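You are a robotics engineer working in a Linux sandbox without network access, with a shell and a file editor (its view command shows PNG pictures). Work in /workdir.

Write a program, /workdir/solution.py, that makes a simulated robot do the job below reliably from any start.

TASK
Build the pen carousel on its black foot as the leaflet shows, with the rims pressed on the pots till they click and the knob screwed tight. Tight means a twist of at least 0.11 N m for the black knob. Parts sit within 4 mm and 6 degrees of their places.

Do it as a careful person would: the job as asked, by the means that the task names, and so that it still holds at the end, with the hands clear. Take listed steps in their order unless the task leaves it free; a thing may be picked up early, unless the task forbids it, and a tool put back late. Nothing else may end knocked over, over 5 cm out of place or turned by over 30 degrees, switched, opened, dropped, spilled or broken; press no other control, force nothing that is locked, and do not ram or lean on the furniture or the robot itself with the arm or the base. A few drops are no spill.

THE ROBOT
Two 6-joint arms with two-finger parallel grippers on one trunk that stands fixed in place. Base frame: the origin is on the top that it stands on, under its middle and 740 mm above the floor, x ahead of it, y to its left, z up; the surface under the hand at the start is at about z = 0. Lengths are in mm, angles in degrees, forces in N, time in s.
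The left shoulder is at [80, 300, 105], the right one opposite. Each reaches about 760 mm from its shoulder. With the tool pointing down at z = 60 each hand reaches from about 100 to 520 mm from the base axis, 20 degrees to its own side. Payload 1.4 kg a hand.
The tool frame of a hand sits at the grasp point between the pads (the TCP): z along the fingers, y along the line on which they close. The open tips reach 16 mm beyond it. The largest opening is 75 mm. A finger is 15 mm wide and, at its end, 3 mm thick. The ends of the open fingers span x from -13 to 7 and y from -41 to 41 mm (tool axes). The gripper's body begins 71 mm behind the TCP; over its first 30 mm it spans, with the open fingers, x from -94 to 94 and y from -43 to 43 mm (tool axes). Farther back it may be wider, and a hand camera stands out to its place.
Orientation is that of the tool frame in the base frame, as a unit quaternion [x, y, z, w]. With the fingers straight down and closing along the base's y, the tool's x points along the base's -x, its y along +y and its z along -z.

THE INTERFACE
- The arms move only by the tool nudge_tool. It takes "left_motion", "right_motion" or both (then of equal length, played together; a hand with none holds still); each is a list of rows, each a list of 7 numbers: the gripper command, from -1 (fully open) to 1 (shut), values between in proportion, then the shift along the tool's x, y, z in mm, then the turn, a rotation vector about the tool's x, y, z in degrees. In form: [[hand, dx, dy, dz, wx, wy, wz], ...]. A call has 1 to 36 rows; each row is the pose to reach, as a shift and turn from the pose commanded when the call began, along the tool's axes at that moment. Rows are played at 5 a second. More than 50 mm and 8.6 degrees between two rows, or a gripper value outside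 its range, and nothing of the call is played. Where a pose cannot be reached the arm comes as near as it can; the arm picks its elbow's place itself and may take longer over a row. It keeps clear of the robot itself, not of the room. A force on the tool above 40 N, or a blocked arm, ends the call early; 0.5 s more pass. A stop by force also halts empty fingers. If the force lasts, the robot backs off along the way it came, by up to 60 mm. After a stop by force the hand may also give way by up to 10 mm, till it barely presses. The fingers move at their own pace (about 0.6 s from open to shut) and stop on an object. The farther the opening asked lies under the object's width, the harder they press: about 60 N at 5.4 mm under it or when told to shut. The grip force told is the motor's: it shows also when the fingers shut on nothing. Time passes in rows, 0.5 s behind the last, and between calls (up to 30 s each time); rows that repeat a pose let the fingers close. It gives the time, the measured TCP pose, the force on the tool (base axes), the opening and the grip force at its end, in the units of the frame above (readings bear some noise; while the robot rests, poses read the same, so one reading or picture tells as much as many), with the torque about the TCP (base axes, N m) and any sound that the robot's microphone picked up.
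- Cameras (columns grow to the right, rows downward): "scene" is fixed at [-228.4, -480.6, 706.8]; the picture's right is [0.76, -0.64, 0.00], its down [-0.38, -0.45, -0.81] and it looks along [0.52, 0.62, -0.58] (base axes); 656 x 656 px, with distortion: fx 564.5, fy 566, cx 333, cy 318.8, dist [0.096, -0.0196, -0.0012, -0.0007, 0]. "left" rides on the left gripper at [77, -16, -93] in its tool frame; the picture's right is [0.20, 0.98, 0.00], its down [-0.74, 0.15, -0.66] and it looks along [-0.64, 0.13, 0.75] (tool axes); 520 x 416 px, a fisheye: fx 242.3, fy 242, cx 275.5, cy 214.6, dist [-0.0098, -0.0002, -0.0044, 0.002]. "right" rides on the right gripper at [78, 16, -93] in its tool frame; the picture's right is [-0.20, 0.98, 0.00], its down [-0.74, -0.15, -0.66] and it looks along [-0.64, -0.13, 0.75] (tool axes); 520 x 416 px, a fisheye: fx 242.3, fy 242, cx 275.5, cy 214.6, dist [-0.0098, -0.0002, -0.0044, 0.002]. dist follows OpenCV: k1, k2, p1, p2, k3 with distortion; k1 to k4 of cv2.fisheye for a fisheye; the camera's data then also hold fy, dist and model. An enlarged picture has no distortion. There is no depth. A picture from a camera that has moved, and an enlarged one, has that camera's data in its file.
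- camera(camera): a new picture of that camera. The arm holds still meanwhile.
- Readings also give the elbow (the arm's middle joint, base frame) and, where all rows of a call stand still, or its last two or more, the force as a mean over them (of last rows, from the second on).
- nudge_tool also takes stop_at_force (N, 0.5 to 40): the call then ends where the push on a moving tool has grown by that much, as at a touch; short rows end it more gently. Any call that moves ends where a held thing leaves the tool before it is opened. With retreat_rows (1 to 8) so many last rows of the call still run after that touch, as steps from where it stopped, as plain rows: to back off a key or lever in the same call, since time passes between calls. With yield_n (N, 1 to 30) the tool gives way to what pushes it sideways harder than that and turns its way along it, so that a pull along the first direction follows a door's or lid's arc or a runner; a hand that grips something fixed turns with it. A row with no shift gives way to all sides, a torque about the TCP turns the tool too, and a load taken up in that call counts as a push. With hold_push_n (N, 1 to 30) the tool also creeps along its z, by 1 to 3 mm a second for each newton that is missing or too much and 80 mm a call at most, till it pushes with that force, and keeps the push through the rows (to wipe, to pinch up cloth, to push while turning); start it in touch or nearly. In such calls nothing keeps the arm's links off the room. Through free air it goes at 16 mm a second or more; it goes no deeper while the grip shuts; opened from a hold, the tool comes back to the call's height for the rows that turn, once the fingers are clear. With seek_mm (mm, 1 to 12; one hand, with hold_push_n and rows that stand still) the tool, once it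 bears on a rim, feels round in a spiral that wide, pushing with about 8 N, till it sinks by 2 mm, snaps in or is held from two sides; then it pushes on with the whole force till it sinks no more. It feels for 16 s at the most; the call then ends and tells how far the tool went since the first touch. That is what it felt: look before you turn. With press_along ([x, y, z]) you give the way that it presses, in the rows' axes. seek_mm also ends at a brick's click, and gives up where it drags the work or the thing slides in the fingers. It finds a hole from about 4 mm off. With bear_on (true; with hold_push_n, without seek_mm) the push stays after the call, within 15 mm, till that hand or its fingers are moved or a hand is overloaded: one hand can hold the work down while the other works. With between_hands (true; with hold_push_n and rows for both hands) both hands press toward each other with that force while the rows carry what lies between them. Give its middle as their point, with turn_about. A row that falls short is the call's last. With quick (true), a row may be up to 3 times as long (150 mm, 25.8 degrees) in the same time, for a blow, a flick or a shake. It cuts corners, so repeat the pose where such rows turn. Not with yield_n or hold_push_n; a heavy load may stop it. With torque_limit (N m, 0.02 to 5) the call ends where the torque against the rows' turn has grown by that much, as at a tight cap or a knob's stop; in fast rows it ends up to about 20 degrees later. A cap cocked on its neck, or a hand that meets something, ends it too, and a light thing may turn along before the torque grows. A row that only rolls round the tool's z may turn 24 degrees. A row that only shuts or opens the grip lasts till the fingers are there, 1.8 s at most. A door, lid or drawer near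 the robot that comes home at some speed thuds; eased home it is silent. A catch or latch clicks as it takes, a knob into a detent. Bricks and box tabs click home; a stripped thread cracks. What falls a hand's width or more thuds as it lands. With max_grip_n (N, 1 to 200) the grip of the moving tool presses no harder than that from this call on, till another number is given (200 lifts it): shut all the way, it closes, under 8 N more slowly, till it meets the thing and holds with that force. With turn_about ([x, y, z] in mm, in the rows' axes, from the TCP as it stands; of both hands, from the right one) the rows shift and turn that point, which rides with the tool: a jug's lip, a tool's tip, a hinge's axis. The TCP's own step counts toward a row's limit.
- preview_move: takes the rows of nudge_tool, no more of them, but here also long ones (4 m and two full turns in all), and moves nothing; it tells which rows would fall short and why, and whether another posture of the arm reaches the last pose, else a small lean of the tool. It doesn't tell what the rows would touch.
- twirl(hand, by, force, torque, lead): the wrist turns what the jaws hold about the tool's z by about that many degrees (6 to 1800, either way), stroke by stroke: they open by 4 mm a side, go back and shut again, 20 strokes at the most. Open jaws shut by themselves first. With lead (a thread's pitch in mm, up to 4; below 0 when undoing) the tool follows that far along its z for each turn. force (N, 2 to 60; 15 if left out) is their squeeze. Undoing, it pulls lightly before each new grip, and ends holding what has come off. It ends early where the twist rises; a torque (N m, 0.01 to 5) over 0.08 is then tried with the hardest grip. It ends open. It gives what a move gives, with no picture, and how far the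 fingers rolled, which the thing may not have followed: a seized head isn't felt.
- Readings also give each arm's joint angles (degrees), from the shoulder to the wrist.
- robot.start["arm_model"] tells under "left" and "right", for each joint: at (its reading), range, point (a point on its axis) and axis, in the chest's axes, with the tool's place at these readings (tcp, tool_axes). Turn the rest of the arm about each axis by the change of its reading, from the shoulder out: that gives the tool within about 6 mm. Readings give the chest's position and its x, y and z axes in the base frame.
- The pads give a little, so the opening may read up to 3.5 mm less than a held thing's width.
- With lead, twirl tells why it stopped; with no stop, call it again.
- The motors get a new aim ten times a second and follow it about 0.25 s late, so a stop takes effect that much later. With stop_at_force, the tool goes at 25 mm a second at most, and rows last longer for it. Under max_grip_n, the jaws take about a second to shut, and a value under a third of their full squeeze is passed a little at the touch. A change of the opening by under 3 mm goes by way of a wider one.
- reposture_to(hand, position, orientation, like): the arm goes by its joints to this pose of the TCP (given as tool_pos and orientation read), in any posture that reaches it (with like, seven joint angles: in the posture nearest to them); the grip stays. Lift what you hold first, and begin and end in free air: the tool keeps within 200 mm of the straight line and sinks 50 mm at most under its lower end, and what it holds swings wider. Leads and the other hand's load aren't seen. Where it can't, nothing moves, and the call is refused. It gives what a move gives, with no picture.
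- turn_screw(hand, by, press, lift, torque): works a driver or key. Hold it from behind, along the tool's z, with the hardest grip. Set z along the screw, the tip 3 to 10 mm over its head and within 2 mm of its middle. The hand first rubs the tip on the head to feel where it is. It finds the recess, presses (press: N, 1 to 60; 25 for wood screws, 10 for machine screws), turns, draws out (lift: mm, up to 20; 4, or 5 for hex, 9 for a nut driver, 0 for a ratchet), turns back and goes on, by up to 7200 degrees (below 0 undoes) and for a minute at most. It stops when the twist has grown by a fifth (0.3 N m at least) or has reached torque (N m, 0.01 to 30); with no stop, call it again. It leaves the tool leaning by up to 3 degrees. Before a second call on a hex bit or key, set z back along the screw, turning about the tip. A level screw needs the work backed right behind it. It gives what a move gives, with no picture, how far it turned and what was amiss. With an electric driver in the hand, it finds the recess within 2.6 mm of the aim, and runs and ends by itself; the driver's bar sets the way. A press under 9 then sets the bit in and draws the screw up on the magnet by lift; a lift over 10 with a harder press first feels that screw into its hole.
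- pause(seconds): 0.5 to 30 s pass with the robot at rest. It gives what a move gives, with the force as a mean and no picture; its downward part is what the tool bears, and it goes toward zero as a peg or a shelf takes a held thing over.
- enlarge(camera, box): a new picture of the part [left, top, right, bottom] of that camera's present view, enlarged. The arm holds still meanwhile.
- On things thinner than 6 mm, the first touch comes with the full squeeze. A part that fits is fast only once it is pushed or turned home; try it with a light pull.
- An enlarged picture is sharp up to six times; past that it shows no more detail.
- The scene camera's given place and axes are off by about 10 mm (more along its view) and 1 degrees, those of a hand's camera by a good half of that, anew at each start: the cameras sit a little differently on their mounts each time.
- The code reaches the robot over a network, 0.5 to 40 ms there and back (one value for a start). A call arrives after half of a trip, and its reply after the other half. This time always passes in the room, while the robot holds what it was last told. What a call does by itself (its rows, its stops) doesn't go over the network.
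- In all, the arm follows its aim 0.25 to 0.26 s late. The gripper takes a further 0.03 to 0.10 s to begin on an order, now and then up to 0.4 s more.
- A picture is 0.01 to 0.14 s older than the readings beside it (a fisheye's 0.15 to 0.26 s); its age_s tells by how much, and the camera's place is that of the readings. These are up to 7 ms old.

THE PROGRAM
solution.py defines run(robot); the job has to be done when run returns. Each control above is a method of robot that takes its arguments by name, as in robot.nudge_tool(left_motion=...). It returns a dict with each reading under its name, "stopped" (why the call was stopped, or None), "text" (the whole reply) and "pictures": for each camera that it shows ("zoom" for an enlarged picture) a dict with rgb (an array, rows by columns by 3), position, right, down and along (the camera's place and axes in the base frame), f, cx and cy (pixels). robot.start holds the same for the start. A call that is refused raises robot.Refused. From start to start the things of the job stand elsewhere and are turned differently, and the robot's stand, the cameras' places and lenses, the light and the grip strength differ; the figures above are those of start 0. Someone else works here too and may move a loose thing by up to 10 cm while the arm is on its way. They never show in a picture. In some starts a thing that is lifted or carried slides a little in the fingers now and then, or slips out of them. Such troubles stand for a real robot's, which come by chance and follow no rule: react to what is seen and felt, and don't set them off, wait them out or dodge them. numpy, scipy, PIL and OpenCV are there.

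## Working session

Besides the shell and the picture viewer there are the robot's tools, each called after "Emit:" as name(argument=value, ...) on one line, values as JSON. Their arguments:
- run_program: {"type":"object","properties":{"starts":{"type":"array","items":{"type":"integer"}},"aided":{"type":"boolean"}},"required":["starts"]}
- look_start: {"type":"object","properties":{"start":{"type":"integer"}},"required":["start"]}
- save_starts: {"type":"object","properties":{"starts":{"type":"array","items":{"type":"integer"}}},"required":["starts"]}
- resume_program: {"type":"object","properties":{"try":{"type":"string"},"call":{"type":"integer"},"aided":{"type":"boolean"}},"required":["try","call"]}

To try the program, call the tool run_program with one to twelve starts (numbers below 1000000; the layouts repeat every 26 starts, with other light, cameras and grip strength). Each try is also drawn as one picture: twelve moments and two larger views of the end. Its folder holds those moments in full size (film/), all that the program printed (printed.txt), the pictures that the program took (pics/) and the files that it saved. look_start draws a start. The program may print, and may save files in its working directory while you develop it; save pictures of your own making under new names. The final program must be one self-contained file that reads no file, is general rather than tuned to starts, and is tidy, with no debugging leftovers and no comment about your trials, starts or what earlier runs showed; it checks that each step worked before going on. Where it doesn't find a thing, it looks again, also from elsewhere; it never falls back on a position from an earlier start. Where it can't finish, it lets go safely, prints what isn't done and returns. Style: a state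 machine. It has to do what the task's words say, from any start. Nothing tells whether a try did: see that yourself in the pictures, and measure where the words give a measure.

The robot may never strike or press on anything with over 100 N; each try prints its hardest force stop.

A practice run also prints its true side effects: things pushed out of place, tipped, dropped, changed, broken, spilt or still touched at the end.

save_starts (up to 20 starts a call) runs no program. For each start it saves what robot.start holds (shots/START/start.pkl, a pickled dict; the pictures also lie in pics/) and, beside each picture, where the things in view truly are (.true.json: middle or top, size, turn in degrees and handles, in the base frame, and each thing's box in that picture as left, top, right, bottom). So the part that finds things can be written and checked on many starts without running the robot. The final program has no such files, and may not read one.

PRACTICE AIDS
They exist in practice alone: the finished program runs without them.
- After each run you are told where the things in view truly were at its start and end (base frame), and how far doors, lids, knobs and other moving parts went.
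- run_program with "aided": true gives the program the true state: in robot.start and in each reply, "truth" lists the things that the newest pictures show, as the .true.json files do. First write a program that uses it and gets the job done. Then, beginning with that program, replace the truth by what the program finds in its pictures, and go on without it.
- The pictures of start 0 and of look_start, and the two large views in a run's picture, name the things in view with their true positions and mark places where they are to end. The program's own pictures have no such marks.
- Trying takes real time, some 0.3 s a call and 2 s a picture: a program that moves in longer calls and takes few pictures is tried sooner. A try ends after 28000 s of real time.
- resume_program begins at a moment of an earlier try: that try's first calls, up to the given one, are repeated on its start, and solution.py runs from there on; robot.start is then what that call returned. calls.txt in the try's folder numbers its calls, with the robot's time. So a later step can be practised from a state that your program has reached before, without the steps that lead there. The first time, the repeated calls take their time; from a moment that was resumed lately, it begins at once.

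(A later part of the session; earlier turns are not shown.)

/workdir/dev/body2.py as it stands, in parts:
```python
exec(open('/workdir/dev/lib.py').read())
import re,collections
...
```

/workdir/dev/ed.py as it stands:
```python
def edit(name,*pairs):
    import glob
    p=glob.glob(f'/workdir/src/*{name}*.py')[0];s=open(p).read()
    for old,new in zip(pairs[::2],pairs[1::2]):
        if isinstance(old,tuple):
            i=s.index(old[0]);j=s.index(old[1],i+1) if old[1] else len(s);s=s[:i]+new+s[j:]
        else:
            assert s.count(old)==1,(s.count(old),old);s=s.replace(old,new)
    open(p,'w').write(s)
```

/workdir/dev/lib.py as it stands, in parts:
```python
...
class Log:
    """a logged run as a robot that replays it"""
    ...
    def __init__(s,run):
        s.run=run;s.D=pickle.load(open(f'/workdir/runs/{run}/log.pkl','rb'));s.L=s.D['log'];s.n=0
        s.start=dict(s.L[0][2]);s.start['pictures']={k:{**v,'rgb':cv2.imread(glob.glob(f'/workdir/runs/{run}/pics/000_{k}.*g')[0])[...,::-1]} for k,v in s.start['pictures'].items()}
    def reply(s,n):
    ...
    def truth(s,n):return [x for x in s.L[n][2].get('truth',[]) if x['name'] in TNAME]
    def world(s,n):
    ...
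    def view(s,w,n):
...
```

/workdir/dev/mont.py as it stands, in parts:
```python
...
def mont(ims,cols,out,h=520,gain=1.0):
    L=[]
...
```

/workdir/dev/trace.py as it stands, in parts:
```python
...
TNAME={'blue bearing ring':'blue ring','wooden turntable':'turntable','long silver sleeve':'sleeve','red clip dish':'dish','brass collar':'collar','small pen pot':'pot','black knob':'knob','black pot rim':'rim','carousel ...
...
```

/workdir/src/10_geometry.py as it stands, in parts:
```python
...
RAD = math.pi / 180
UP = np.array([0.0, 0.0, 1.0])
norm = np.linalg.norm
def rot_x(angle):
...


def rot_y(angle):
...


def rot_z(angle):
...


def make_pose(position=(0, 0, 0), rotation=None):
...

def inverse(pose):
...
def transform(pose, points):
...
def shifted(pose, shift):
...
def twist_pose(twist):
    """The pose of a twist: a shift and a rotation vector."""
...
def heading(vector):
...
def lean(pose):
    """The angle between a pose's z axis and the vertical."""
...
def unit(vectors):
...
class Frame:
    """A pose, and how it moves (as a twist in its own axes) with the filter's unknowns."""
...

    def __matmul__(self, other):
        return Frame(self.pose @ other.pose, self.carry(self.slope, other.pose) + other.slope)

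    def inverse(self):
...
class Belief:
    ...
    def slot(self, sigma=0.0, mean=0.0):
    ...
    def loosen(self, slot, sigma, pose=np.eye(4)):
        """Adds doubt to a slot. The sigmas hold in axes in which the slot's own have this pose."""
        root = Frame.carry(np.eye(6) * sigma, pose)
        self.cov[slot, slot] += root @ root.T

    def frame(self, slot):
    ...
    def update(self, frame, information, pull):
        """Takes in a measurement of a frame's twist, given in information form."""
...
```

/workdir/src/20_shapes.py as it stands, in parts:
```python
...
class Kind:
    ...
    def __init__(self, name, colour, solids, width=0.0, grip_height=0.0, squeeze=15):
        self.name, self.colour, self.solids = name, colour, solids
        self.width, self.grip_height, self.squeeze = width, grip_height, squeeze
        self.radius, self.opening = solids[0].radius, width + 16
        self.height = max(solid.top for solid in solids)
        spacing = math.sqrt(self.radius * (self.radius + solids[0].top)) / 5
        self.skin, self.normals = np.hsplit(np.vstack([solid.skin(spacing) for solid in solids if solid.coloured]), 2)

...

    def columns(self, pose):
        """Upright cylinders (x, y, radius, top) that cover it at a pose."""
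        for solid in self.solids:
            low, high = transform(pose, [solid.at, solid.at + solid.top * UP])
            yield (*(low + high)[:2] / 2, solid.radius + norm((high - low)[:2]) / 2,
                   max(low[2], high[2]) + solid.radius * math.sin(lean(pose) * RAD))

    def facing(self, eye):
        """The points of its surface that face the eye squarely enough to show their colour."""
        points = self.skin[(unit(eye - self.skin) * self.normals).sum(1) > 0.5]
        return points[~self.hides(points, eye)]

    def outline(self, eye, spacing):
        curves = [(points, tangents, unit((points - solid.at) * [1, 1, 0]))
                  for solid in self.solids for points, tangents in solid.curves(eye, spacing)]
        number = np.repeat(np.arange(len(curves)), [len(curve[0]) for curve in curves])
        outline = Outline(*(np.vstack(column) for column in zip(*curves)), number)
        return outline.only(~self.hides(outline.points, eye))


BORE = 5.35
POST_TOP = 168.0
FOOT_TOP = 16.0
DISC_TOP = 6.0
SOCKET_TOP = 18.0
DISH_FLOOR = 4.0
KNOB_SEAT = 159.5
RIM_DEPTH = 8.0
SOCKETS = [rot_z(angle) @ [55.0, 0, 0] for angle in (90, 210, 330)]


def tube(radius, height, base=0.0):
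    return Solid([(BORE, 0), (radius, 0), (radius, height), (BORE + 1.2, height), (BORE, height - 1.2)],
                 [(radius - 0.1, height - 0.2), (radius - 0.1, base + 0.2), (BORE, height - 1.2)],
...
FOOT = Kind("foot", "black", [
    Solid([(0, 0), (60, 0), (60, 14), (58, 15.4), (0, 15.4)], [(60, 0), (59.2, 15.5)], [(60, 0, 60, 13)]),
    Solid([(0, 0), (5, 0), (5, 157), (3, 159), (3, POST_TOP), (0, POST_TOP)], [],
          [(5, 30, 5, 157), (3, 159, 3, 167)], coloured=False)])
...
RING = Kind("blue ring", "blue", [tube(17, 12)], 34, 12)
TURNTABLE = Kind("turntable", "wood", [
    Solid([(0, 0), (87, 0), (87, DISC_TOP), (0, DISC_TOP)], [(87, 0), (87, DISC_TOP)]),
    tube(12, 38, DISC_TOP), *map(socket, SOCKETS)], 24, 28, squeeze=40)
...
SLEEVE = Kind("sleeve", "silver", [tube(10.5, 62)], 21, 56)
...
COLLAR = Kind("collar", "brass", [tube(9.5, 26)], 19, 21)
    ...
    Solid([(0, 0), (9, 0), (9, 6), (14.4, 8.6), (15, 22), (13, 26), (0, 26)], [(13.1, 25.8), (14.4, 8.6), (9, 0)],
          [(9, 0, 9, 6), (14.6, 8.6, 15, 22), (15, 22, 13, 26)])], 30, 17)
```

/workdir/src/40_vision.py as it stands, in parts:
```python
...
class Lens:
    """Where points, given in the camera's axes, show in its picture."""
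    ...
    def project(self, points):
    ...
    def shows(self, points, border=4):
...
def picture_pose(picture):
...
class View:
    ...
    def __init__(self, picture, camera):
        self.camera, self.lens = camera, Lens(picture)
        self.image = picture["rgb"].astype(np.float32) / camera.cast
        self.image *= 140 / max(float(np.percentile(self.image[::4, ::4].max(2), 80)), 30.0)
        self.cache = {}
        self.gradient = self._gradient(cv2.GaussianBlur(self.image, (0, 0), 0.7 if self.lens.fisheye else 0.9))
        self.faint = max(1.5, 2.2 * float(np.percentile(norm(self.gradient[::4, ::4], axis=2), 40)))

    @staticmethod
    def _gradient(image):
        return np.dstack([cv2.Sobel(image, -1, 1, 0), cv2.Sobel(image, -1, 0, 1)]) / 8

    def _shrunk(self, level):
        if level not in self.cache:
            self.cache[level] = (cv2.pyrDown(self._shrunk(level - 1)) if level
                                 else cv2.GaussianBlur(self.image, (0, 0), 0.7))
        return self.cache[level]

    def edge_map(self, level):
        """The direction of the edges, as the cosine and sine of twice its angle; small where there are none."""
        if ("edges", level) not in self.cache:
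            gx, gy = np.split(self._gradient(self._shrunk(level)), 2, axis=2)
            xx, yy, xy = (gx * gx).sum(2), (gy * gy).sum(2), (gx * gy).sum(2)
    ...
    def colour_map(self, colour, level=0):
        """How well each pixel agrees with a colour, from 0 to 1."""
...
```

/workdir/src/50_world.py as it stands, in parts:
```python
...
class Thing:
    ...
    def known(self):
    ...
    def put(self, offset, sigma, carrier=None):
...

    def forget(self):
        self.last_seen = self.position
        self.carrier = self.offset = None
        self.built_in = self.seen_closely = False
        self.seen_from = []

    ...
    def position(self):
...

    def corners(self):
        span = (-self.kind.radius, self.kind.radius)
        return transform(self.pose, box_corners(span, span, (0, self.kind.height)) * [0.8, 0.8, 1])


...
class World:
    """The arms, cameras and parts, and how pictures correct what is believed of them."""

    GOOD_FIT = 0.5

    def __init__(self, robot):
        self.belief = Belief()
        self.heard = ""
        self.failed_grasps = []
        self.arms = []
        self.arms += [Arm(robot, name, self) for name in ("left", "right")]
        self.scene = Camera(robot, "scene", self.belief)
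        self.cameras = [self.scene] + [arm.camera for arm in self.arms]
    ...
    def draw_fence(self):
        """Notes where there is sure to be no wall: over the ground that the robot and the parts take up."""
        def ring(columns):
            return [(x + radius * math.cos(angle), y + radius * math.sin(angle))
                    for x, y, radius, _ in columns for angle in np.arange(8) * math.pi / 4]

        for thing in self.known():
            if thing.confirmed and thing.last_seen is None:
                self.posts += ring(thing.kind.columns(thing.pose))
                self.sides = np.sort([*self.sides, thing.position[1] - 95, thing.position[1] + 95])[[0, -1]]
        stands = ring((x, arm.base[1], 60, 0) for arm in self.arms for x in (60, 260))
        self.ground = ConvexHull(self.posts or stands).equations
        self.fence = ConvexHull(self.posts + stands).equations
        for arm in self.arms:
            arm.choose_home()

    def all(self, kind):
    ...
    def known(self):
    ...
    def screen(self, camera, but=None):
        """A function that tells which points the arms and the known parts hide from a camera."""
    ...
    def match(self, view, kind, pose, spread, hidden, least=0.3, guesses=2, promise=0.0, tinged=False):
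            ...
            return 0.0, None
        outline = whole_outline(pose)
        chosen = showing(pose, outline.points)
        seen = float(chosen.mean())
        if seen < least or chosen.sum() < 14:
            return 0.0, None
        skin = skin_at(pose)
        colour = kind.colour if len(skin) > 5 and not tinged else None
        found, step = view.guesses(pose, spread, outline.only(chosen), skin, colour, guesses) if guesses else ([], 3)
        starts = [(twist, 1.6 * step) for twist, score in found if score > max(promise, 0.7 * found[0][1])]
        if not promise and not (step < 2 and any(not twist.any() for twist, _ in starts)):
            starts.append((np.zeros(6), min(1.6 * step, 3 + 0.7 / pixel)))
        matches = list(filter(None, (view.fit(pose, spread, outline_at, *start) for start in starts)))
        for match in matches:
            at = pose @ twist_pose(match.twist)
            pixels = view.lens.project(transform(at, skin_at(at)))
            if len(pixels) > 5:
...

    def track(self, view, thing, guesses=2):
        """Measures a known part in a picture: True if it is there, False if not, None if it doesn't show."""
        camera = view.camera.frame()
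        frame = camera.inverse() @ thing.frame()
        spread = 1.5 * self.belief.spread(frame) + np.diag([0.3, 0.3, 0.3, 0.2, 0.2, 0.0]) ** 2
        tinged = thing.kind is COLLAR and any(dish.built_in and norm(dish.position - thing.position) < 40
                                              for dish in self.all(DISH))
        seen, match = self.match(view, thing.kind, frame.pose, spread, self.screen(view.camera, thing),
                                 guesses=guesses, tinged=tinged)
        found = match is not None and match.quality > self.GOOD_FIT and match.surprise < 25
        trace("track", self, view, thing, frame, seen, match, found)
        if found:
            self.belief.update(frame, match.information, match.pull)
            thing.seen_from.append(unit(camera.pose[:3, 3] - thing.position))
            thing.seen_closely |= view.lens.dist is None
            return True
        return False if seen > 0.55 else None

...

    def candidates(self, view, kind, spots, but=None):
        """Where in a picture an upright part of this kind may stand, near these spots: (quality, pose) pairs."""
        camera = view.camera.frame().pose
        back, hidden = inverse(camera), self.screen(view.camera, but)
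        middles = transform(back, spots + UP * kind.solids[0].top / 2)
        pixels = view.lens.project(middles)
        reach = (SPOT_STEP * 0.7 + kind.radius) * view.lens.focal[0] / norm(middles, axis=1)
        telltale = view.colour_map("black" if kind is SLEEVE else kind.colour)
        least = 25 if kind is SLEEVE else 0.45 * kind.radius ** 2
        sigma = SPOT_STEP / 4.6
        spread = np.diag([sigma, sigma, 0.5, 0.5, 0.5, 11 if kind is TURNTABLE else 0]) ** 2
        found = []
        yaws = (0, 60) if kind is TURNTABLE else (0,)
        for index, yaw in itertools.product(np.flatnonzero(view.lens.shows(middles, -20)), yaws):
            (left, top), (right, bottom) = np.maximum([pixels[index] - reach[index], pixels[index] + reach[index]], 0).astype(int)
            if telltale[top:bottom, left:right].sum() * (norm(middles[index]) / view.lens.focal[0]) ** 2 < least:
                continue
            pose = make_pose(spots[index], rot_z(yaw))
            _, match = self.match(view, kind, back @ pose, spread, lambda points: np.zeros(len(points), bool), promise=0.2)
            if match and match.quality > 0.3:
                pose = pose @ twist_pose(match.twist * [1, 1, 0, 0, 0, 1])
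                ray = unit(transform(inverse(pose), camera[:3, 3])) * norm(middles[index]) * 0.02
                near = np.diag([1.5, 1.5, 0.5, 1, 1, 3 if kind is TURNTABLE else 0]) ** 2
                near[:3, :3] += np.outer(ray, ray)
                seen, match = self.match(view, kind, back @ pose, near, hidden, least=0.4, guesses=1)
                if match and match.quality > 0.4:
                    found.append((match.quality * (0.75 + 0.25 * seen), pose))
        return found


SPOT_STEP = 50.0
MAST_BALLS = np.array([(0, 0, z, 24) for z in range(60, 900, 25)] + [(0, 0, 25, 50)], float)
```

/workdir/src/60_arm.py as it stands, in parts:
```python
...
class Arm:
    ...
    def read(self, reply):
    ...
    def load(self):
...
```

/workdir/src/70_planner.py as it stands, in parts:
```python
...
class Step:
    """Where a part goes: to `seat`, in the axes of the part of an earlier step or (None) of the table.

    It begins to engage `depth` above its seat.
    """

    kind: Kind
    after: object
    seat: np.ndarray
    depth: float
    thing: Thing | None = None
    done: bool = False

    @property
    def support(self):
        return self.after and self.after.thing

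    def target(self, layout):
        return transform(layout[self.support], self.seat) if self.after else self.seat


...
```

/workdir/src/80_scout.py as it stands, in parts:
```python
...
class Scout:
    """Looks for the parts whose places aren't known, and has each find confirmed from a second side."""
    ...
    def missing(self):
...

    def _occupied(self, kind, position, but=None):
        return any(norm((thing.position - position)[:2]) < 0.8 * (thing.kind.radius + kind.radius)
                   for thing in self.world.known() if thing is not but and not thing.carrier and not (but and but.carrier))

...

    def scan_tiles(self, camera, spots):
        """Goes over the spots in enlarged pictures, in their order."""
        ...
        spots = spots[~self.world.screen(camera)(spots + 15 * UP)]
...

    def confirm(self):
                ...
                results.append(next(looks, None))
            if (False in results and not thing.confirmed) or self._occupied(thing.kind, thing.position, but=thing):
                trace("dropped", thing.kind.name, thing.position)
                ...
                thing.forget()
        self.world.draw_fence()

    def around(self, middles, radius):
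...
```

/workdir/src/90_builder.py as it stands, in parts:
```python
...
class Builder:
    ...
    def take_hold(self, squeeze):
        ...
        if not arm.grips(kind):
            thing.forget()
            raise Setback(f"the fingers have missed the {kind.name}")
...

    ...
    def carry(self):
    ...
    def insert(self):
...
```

View /tmp/m.png

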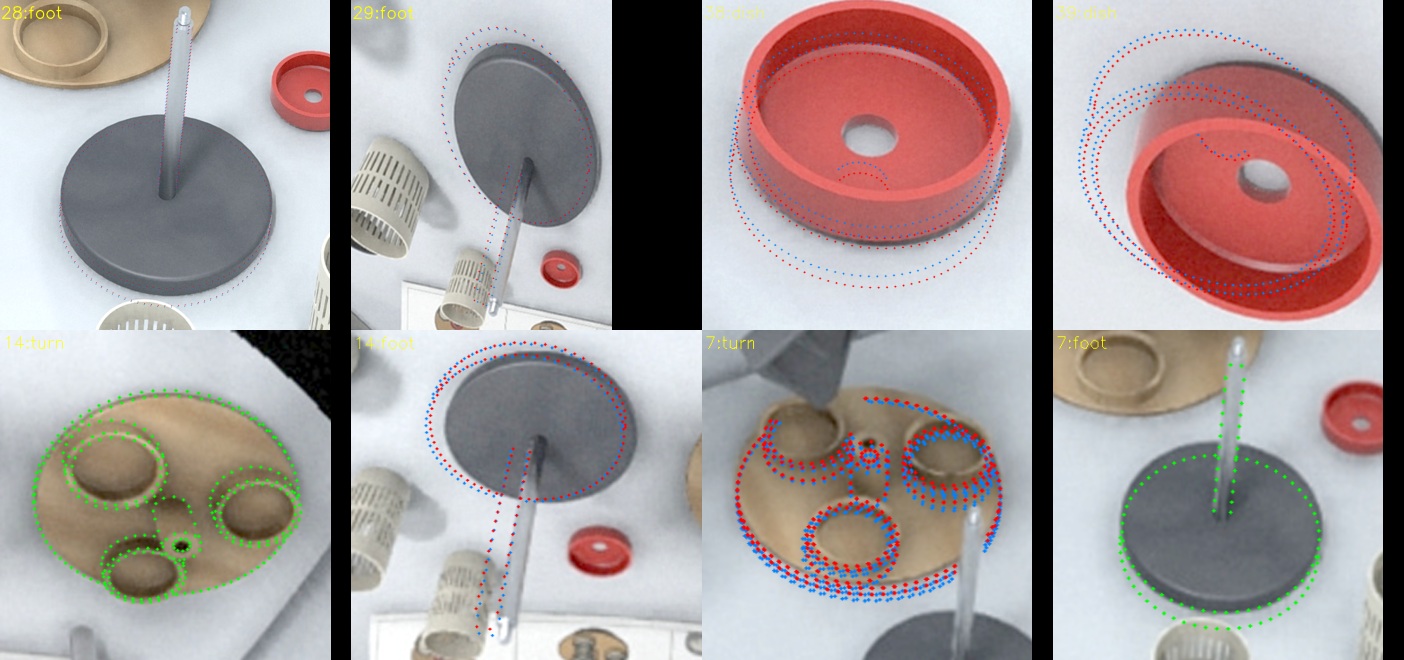

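```bash
cd /workdir && python3 - <<'E'
exec(open('/workdir/dev/lib.py').read())
L=Log('021_start10');ims=[];last=None
for n in range(190,400):
    if n not in L.D['pics']:continue
    T=[t for t in L.truth(n) if 'sleeve' in t['name']]
    if not T:continue
    t=T[0];key=(tuple(t['centre']),t['tilt'],t['yaw'])
    if key!=last:print(n,L.L[n][2].get('t'),key);last=key
    p=next(iter(L.reply(n)['pictures'].values()));X=transform(inverse(picture_pose(p)),t['centre']);le=Lens(p)
    if le.shows(X,30) and t['tilt']>45:ims.append((p['f']/norm(X),n,L.L[n][1]['camera'],le.project(X),p['rgb']))
out=[]
for cam in('scene','left','right'):
    for s,n,c,u,im in sorted([i for i in ims if i[2]==cam],key=lambda i:-i[0])[:6:2]:
        h=int(70*s);x,y=u.astype(int);c=im[max(0,y-h):y+h,max(0,x-h):x+h,::-1];c=(255*np.clip(c/np.percentile(c,99),0,1)**.7).astype(np.uint8);c=cv2.resize(c,None,fx=260/c.shape[0],fy=260/c.shape[0]);cv2.putText(c,f'{n}{cam}',(3,15),0,.5,(0,255,255));out.append(c)
mont(out,5,'/tmp/m.png',260)
E
```

```text
191 None ((683.0, 326.0, 31.0), 0, 9.0)
197 None ((673.0, 329.0, 60.0), 0, 8.0)
203 None ((374.0, 338.0, 10.0), 90, 100.0)
226 None ((387.0, 339.0, 10.0), 90, 99.0)
230 None ((393.0, 338.0, 10.0), 90, 99.0)
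232 None ((392.0, 339.0, 10.0), 90, 99.0)
236 None ((402.0, 340.0, 10.0), 90, 98.0)
238 None ((401.0, 340.0, 10.0), 90, 98.0)
369 None ((413.0, 341.0, 10.0), 90, 97.0)
373 None ((416.0, 340.0, 10.0), 90, 98.0)
380 None ((419.0, 340.0, 10.0), 90, 98.0)
```

View /tmp/m.png

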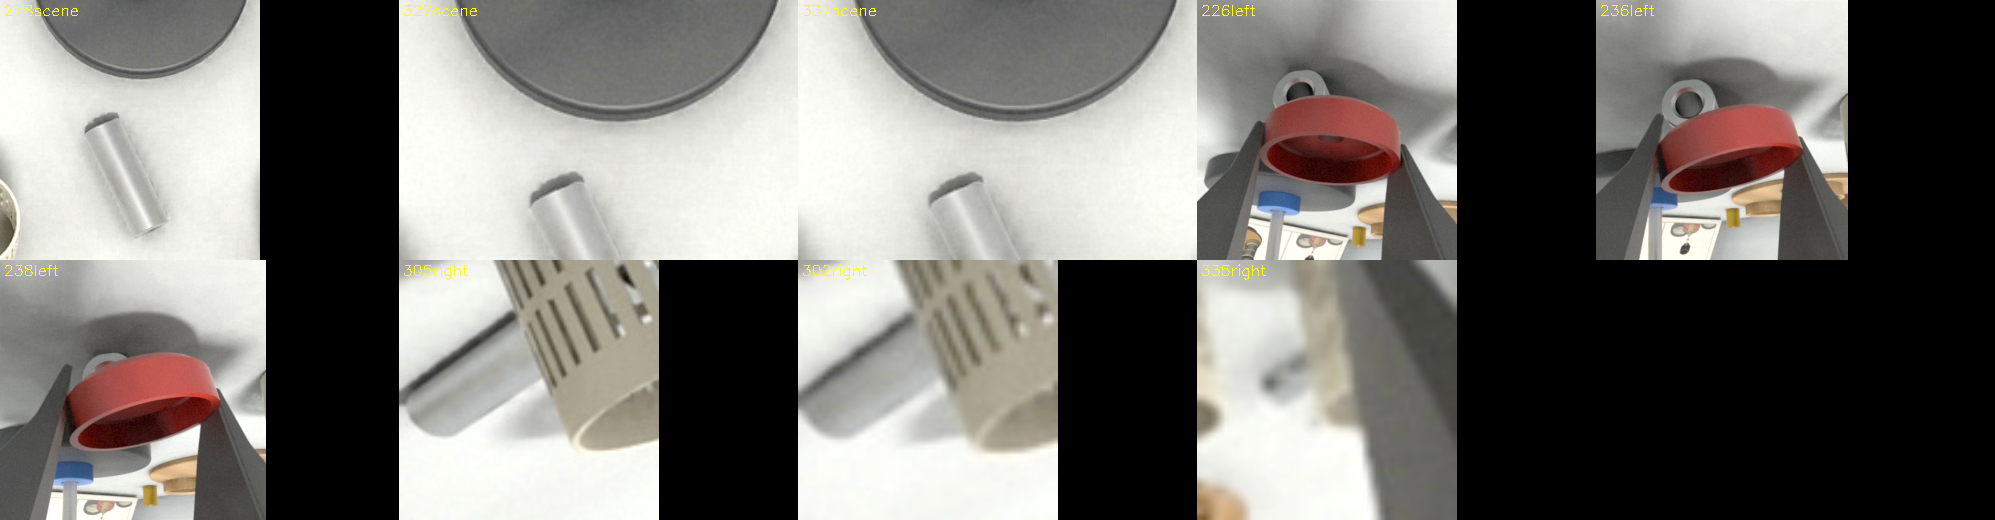

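```bash
cd /workdir && cat > /tmp/e5.py <<'E'
import sys;sys.path.insert(0,'/workdir/dev')
from ed import edit
edit('geometry',
'''        root = Frame.carry(np.eye(6) * sigma, pose)
        self.cov[slot, slot] += root @ root.T
''','''        self.cov[slot, slot] += Frame.doubt(sigma, pose)
''',
'''        """Adds doubt to a slot. The sigmas hold in axes in which the slot's own have this pose."""
''','',
'''    def __matmul__(''','''    @staticmethod
    def doubt(sigma, pose):
        """The covariance of a frame's twist, from sigmas that hold in axes in which it has this pose."""
        root = Frame.carry(np.eye(6) * sigma, pose)
        return root @ root.T

    def __matmul__(''')
edit('shapes',
'''        self.height = max(solid.top for solid in solids)
''','''        self.height = max(solid.top for solid in solids)
        self.middle = solids[0].top / 2 * UP
''',
('''    def columns(''','''    def facing('''),
'''    def columns(self, pose):
        """Upright cylinders (x, y, radius, top) that cover it at a pose."""
        for solid in self.solids:
            low, high = transform(pose, [solid.at, solid.at + solid.top * UP])
            top = max(low[2], high[2]) + solid.radius * math.sin(lean(pose) * RAD)
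            for x, y, _ in np.linspace(high, low, int(norm((high - low)[:2]) / 8 + 1.8)):
                yield x, y, solid.radius, top

    def attitudes(self, fallen):
        """Rotations from which to search for it: upright, and if it has fallen also upside down and lying."""
        if self is TURNTABLE:
            return [np.eye(3), rot_z(60)]
        if not fallen or self is FOOT:
            return [np.eye(3)]
        lying = [rot_z(yaw) @ rot_y(90) for yaw in range(0, 180 if self in TUBES else 360, 45)]
        return [np.eye(3)] + [rot_x(180)] * (self not in TUBES) + lying

    def at_rest(self, place, rotation):
        """Its pose on the table at a place, after it has settled from a rotation."""
        axis = rotation[:, 2]
        if abs(axis[2]) < 0.7:
            rotation, height = rot_z(heading(axis)) @ rot_y(90), self.radius
        else:
            rotation, height = rot_z(heading(rotation[:, 0])), self.middle[2]
            rotation = rotation @ rot_x(180 * (axis[2] < 0 and self not in TUBES))
        return make_pose([*place[:2], height] - rotation @ self.middle, rotation)

    def doubt(self, pose, sigma):
        """The covariance of its twist, from sigmas in the table's axes; spin about its own axis doesn't count."""
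        counts = np.r_[np.ones(5), self is TURNTABLE]
        return Frame.doubt(sigma, shifted(pose, -transform(pose, self.middle))) * np.outer(counts, counts)

''',
'''[(9, 0, 9, 6), (14.6, 8.6, 15, 22), (15, 22, 13, 26)])], 30, 17)
''','''[(9, 0, 9, 6), (14.6, 8.6, 15, 22), (15, 22, 13, 26)])], 30, 17)
TUBES = (RING, SLEEVE, COLLAR)
''')
edit('world',
'''    def forget(self):
        self.last_seen = self.position
''','''    def lay(self, pose, sigma):
        """Puts it on the table, with sigmas in the table's axes."""
        self.put(pose, 0)
        self.belief.cov[self.slot, self.slot] = self.kind.doubt(pose, sigma)

    def lose(self):
        self.last_seen = self.middle
        self.forget()

    def forget(self):
''',
'''    def corners(self):''','''    @property
    def middle(self):
        return transform(self.pose, self.kind.middle)

    def corners(self):''',
('''            if thing.confirmed and''','''        stands = ring'''),
'''            if thing.confirmed and not self.foot.built_in:
                self.sides = np.sort([*self.sides, thing.position[1] - 95, thing.position[1] + 95])[[0, -1]]
            if thing.confirmed and not thing.carrier:
                self.posts += ring(thing.kind.columns(thing.pose))
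''',
'''        found = match is not None and match.quality > self.GOOD_FIT and match.surprise < 25
        trace("track", self, view, thing, frame, seen, match, found)
''','''        found = match is not None and match.quality > self.GOOD_FIT and match.surprise < 25
        if match and match.quality > self.CLEAR_FIT and not found and not thing.carrier:
            self.belief.cov[thing.slot, thing.slot] += thing.kind.doubt(thing.pose, [3, 3, 0, 0, 0, 3])
            found = True
        trace("track", self, view, thing, frame, seen, match, found)
''',
'    GOOD_FIT = 0.5\n','    GOOD_FIT, CLEAR_FIT = 0.5, 0.7\n',
'def track(self, view, thing, guesses=2):','def track(self, view, thing):',
'''self.screen(view.camera, thing),
                                 guesses=guesses, tinged=tinged)''','''self.screen(view.camera, thing), tinged=tinged)''',
''' if guesses else ([], 3)''','',
'''            self.belief.update(frame, match.information, match.pull)
            thing.seen_from.append(unit(camera.pose[:3, 3] - thing.position))
''','''            self.belief.update(frame, match.information, match.pull)
            thing.seen_from.append(unit(camera.pose[:3, 3] - thing.position))
''',
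('''    def candidates(''','''SPOT_STEP = 50'''),
'''    def candidates(self, view, kind, spots, fallen):
        """Where a picture may show a part of this kind near these spots: (quality, pose in the camera's axes)."""
        camera = view.camera.frame().pose
        back, hidden = inverse(camera), self.screen(view.camera)
        middles = transform(back, spots + kind.middle)
        pixels, scales = view.lens.project(middles), view.lens.focal[0] / norm(middles, axis=1)
        telltale = view.colour_map("black" if kind is SLEEVE else kind.colour)
        least = 25 * (not fallen) if kind is SLEEVE else 0.45 * kind.radius ** 2
        found = []
        for index in np.flatnonzero(view.lens.shows(middles, -20)):
            reach = (SPOT_STEP * 0.7 + kind.radius) * scales[index]
            (left, top), (right, bottom) = np.maximum([pixels[index] - reach, pixels[index] + reach], 0).astype(int)
            if telltale[top:bottom, left:right].sum() < least * scales[index] ** 2:
                continue
            for rotation in kind.attitudes(fallen):
                pose = kind.at_rest(spots[index], rotation)
                spread = kind.doubt(pose, [SPOT_STEP / 4.6, SPOT_STEP / 4.6, 0.5, 0.5, 0.5, 10])
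                _, match = self.match(view, kind, back @ pose, spread, lambda points: np.zeros(len(points), bool), promise=0.2)
                if match is None or match.quality < 0.25:
                    continue
                pose = pose @ twist_pose(match.twist)
                ray = transform(inverse(pose), camera[:3, 3]) * 0.02
                spread = kind.doubt(pose, [1.5, 1.5, 0.5, 1 + 5 * fallen, 1 + 5 * fallen, 3])
                spread[:3, :3] += np.outer(ray, ray)
                seen, match = self.match(view, kind, back @ pose, spread, hidden, least=0.4, guesses=1)
                if match and match.quality * (0.75 + 0.25 * seen) > self.GOOD_FIT:
                    found.append((match.quality * (0.75 + 0.25 * seen), back @ pose @ twist_pose(match.twist)))
        return found

    def adopt(self, thing, view, pose):
        """Takes a candidate, with its pose in the camera's axes, for a missing part. Tells whether it holds up."""
        camera, kind, fallen = view.camera.frame(), thing.kind, thing.last_seen is not None
        eye, middle = camera.pose[:3, 3], transform(camera.pose @ pose, kind.middle)
        rotation = (camera.pose @ pose)[:3, :3]
        height = transform(kind.at_rest(middle, rotation), kind.middle)[2]
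        place = eye + (middle - eye) * (eye[2] - height) / max(eye[2] - middle[2], 1)
        thing.lay(kind.at_rest(place, rotation), [20, 20, 10, 6, 6, 3] if fallen else [20, 20, 0.2, 0.15, 0.15, 3])
        frame = camera.inverse() @ thing.frame() @ Frame(make_pose(kind.middle))
        ray = np.r_[unit(inverse(frame.pose)[:3, 3]), 0, 0, 0]
        self.belief.update(frame, (np.diag([1, 1, 1, 0, 0, 0]) - np.outer(ray, ray)) / 2, np.zeros(6))
        return self.track(view, thing)


''')
edit('scout',
('''    def _occupied(''','''    def scan_tiles('''),
'''    def _occupied(self, kind, middle, but=None):
        """Whether another part is there. A part that has fallen may lie on the wide, flat ones."""
        fallen = any(thing.last_seen is not None for thing in self.world.all(kind))
        return any(norm(thing.middle - middle) < (0.5 if fallen else 0.8) * (thing.kind.radius + kind.radius)
                   for thing in self.world.known()
                   if thing is not but and not (fallen and thing.kind in (FOOT, TURNTABLE)))

    def _mistaken(self, kind, middle):
        return sum(kind is other and norm(middle - place) < 20 for other, place in self.mistakes) > 1

    def scan(self, view, spots):
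        """Takes the best candidates in a picture for the missing parts."""
        fallen = {thing.kind for thing in self.missing() if thing.last_seen is not None}
        found = [(quality, kind, pose) for kind in dict.fromkeys(thing.kind for thing in self.missing())
                 for quality, pose in self.world.candidates(view, kind, spots, kind in fallen)]
        for quality, kind, pose in sorted(found, key=lambda item: -item[0]):
            thing = next((thing for thing in self.missing() if thing.kind is kind), None)
            middle = transform(view.camera.frame().pose @ pose, kind.middle)
            if thing and not self._occupied(kind, middle) and not self._mistaken(kind, middle):
                trace("found", kind.name, middle, round(lean(view.camera.frame().pose @ pose)), round(quality, 2))
                if not self.world.adopt(thing, view, pose):
                    thing.forget()

''',
('''            if (False in results and''','''        self.world.draw_fence()'''),
'''            doubled = results and self._occupied(thing.kind, thing.middle, but=thing)
            if doubled or (False in results and not thing.confirmed):
                trace("dropped", thing.kind.name, thing.middle)
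                self.mistakes.append((thing.kind, thing.middle))
                thing.forget()
''')
import re
p='/workdir/src/90_builder.py';s=open(p).read();open(p,'w').write(s.replace('thing.forget()','thing.lose()'))
E
python3 /tmp/e5.py && cat > dev/det.py <<'E'
"""det.py run n... : scan logged pictures with an empty world (first picture) and compare to truth"""
exec(open('/workdir/dev/lib.py').read())
trace=lambda *a:0
for run in sys.argv[1:]:
    L=Log(run);w=World(L);L.pose(w,7);sc=Scout(w);t0=time.time();sc.scan(L.view(w,7),sc.spots);T=L.truth(7);E=[]
    for t in w.known():
        c=[np.array(x['centre'][:2]) for x in T if TNAME[x['name']]==t.kind.name] or [np.array([300,120])]
        E.append(min((t.position[:2]-x for x in c),key=norm))
    E=np.array(E);X=np.array([t.position[:2] for t in w.known()]);ok=norm(E-np.median(E,0),axis=1)<25;A=np.c_[X,np.ones(len(X))];R=norm(E-A@np.linalg.lstsq(A[ok],E[ok],rcond=None)[0],axis=1)
    print(run,f'{time.time()-t0:.0f}s','missing',[t.kind.name for t in sc.missing()],'bad',[(t.kind.name,round(r,1)) for t,r in zip(w.known(),R.tolist()) if r>2])
E
python3 dev/det.py 021_start{2,3,4,5,7} 018_start0 018_start1 > /tmp/a.txt & python3 dev/det.py 021_start{8,9,10,11,12} 018_start6; wait; cat /tmp/a.txt
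```

```text
021_start8 15s missing ['rim'] bad []
021_start9 16s missing ['rim', 'collar', 'knob'] bad []
021_start10 13s missing ['collar'] bad [('foot', 273.6), ('pot', 3.3), ('sleeve', 402.5)]
021_start11 15s missing [] bad []
021_start12 11s missing ['blue ring', 'turntable', 'pot', 'rim', 'sleeve', 'dish'] bad [('foot', 270.9)]
018_start6 17s missing ['blue ring', 'rim', 'rim', 'rim', 'sleeve', 'knob'] bad []
021_start2 19s missing ['blue ring'] bad []
021_start3 14s missing ['turntable', 'collar'] bad [('sleeve', 274.8)]
021_start4 14s missing ['foot', 'pot', 'rim', 'sleeve', 'collar'] bad []
021_start5 15s missing [] bad []
021_start7 16s missing ['blue ring'] bad []
018_start0 16s missing ['turntable', 'pot', 'rim', 'rim', 'rim'] bad []
018_start1 18s missing ['collar'] bad []
```

```bash
cd /workdir && sed 's/^trace=lambda.*//' dev/det.py > /tmp/det2.py && python3 /tmp/det2.py 021_start12 018_start6 | sed 's/  */ /g' | cut -c1-110; for r in 021_start12 018_start6 018_start0; do grep -c '#7 .*found' runs/$r/trace.txt; done
```

```text
 #0 t=0 found pot [447.82 142.29 4.39] 4 0.93
 [7] scene pot seen 1.00 sup 0.90 col 0.96 sur 12.2 tw [ 49.7 4.7 -33.3 0.5 1.7 -0.2] 
 #0 t=0 found foot [557.7 286.48 26.14] 1 0.85
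 [7] scene foot seen 0.94 sup 0.82 col 1.00 sur 3.6 tw [-18.5 -3. 11.1 -0. -0.7 0. ] 
 #0 t=0 found rim [461.97 39.3 24.85] 0 0.82
 [7] scene rim seen 0.61 sup 0.85 col 0.87 sur 0.1 tw [-1.9 0.2 1.1 -0. -0.1 0. ] 
 #0 t=0 found rim [293.19 271. 24.02] 0 0.76
 [7] scene rim seen 1.00 sup 0.74 col 0.98 sur 0.1 tw [-1.9 -0.6 1.5 0. -0. -0. ] 
 #0 t=0 found pot [586.64 158.26 46.23] 1 0.75
 [7] scene pot seen 0.92 sup 0.82 col 0.99 sur 0.5 tw [ 2. 0.4 -0.6 0.1 0.2 -0. ] 
 #0 t=0 found knob [295.38 142.22 11.9 ] 1 0.68
 [7] scene knob seen 1.00 sup 0.68 col 0.98 sur 0.0 tw [ 1.4 0.2 -0.9 -0. -0. -0. ] 
 #0 t=0 found collar [573.37 77.87 25.38] 1 0.59
 [7] scene collar seen 1.00 sup 0.61 col 0.80 sur 0.0 tw [ 0.4 0. -0.4 0. 0. -0. ] 
021_start12 10s missing ['blue ring', 'turntable', 'pot', 'rim', 'sleeve', 'dish'] bad [('foot', 270.9)]
 #0 t=0 found pot [334.65 -2.5 13.28] 2 0.94
 [7] scene pot seen 0.94 sup 0.95 col 0.92 sur 10.0 tw [ 22.8 16.1 -29.5 -1.4 1.7 0. ] 
 #0 t=0 found pot [467.21 78.24 57.04] 0 0.91
 [7] scene pot seen 1.00 sup 0.86 col 0.98 sur 2.1 tw [-6.5 -4.6 6.7 0. -0.1 0. ] 
 #0 t=0 found dish [414.29 163.92 19. ] 3 0.88
 [7] scene dish seen 1.00 sup 0.78 col 0.98 sur 4.6 tw [-3.9 -3.4 4.4 0.5 -0.6 -0. ] 
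 #0 t=0 found foot [299.99 128.66 14.09] 1 0.82
 [7] scene foot seen 1.00 sup 0.82 col 0.95 sur 2.2 tw [-2.4 -2.4 3. 0.3 -0.3 0. ] 
 #0 t=0 found collar [242.96 -3.65 10.43] 1 0.79
 [7] scene collar seen 1.00 sup 0.76 col 0.88 sur 0.1 tw [ 0.5 0.4 -0.6 -0. -0. -0. ] 
 #0 t=0 found pot [172.17 66.06 51.34] 1 0.74
 [7] scene pot seen 1.00 sup 0.75 col 0.89 sur 2.4 tw [-1.6 -1.6 2.3 0.1 0.4 -0. ] 
 #0 t=0 found turntable [329.23 306.59 13.9 ] 0 0.66
 [7] scene turntable seen 0.93 sup 0.71 col 0.98 sur 4.0 tw [-5.3 -1.9 3.8 -0.1 -0.4 0.1] 
018_start6 14s missing ['blue ring', 'rim', 'rim', 'rim', 'sleeve', 'knob'] bad []
16
7
9
```

```bash
cd /workdir && cat > /tmp/e6.py <<'E'
import sys;sys.path.insert(0,'/workdir/dev')
from ed import edit
edit('vision',
'''* len(curves), 0.3, 0.3]''','''* len(curves), 0.3, 0.3, 0.6]''',
'''            slope = np.hstack([slope[:, :3] @ twist_pose(twist)[:3, :3].T, slope[:, 3:],
                               member * wider[:, None], member * slope[:, 2:3], normals])''',
'''            larger = ((pixels - pixels.mean(0)) * normals).sum(1) / norm(pixels.std(0))
            slope = np.hstack([slope[:, :3] @ twist_pose(twist)[:3, :3].T, slope[:, 3:],
                               member * wider[:, None], member * slope[:, 2:3], normals, larger[:, None]])''',
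'''Each curve may be a little wider or higher than its model, so that it alone cannot fix the distance.''',
'''Each curve may look a little wider or higher than its model, and the whole a little larger.''')
E
python3 /tmp/e6.py; grep '#7 .*found' runs/021_start12/trace.txt | awk '{print $4,$5,$NF}' | tr '\n' ';'; python3 /tmp/det2.py 021_start12 | sed 's/  */ /g' | cut -c1-110 | head -4;  python3 - <<'E'
import pickle,cv2,sys
sys.path.insert(0,'/workdir/dev')
from mont import mont
ims=[]
for r in('021_start12','018_start6'):
    D=pickle.load(open(f'/workdir/runs/{r}/log.pkl','rb'));ims.append(cv2.imdecode(D['pics'][7],1)[100:500,130:530])
mont(ims,2,'/tmp/m.png',600)
E
```

```text
pot [391.19 0.92;pot [394.62 0.91;pot [394.44 0.9;foot [532.47 0.85;foot [533.4 0.85;foot [533.52 0.85;rim [451.74 0.83;rim [288.23 0.75;rim [288.35 0.75;rim [288.91 0.75;rim [288.98 0.75;pot [552.28 0.74;knob [263.43 0.68;knob [264.35 0.65;collar [551.5 0.59;sleeve [208.35 0.52; #0 t=0 found pot [406.63 138.76 31.46] 4 0.91
 [7] scene pot seen 1.00 sup 0.91 col 0.96 sur 9.6 tw [ 31.7 3. -21. 0.4 1.6 -0.1] 
 #0 t=0 found foot [548.63 285.51 21. ] 1 0.83
 [7] scene foot seen 0.96 sup 0.84 col 1.00 sur 1.2 tw [-6.9 -1.1 4.4 0. -0.5 0. ] 
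```

View /tmp/m.png

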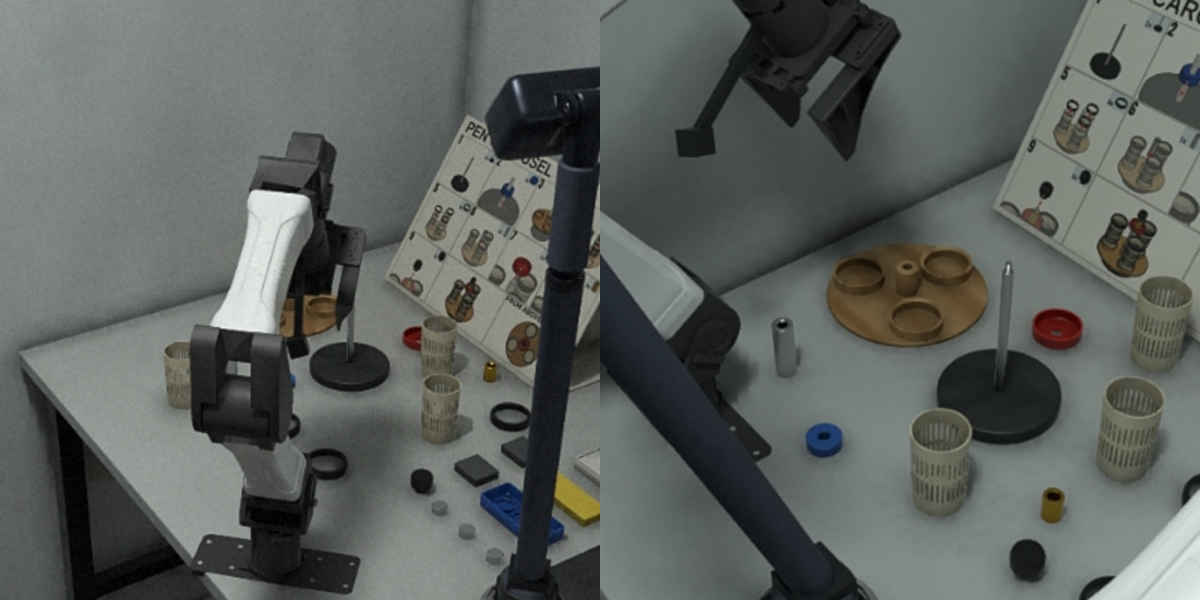

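```bash
cd /workdir && python3 - <<'E'
exec(open('/workdir/dev/lib.py').read())
L=Log('018_start6');w=World(L);L.pose(w,7);sc=Scout(w);v=L.view(w,7);back=inverse(w.scene.frame().pose);hid=w.screen(w.scene)
m0=w.match
def m(*a,**k):
    r=m0(*a,**k);print('   ',k,round(r[0],2),r[1] and (round(r[1].support,2),round(r[1].colour,2),r[1].twist[:3]));return r
w.match=m
for t in L.truth(7):
    n=TNAME[t['name']]
    if n in('blue ring','knob','sleeve'):
        k=[x.kind for x in w.things if x.kind.name==n][0];c=np.array([*t['centre'][:2],0.]);print(n,c,v.lens.project(transform(back,t['centre'])),t['box'],hid(c[None]))
        w.candidates(v,k,sc.around([c],40),False)
E
```

```text
Traceback (most recent call last):
  File "<stdin>", line 10, in <module>
KeyError: 'box'
```

```bash
cd /workdir && cat > /tmp/d3.py <<'E'
exec(open('/workdir/dev/lib.py').read())
L=Log('018_start6');w=World(L);L.pose(w,7);sc=Scout(w);v=L.view(w,7);back=inverse(w.scene.frame().pose);hid=w.screen(w.scene)
m0=w.match
def m(*a,**k):
    r=m0(*a,**k);print('   ',k,round(r[0],2),r[1] and (round(r[1].support,2),round(r[1].colour,2),r[1].twist[:3]));return r
w.match=m
for t in L.truth(7):
    n=TNAME[t['name']]
    if n in('blue ring','knob','sleeve'):
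        k=[x.kind for x in w.things if x.kind.name==n][0];c=np.array([*t['centre'][:2],0.]);print(n,c,hid(c[None]))
        w.candidates(v,k,sc.around([c],40),False)
E
python3 /tmp/d3.py
```

```text
blue ring [135. 179.   0.] [ True]
    {'promise': 0.2} 1.0 None
    {'promise': 0.2} 1.0 (0.95, 0.97, array([-33.72,  16.28,  -0.01]))
    {'least': 0.4, 'guesses': 1} 0.0 None
sleeve [164. 284.   0.] [ True]
    {'promise': 0.2} 1.0 (0.82, 1.0, array([ -6.45, -31.11,  -0.08]))
    {'least': 0.4, 'guesses': 1} 0.0 None
    {'promise': 0.2} 1.0 (0.83, 1.0, array([-6.58, 18.6 ,  0.03]))
    {'least': 0.4, 'guesses': 1} 0.0 None
    {'promise': 0.2} 1.0 None
knob [180. -42.   0.] [ True]
    {'promise': 0.2} 1.0 (0.57, 1.0, array([-37.27,  -2.24,  -0.05]))
    {'least': 0.4, 'guesses': 1} 0.0 None
    {'promise': 0.2} 1.0 (0.62, 1.0, array([12.61, -2.33,  0.01]))
    {'least': 0.4, 'guesses': 1} 0.0 None
```

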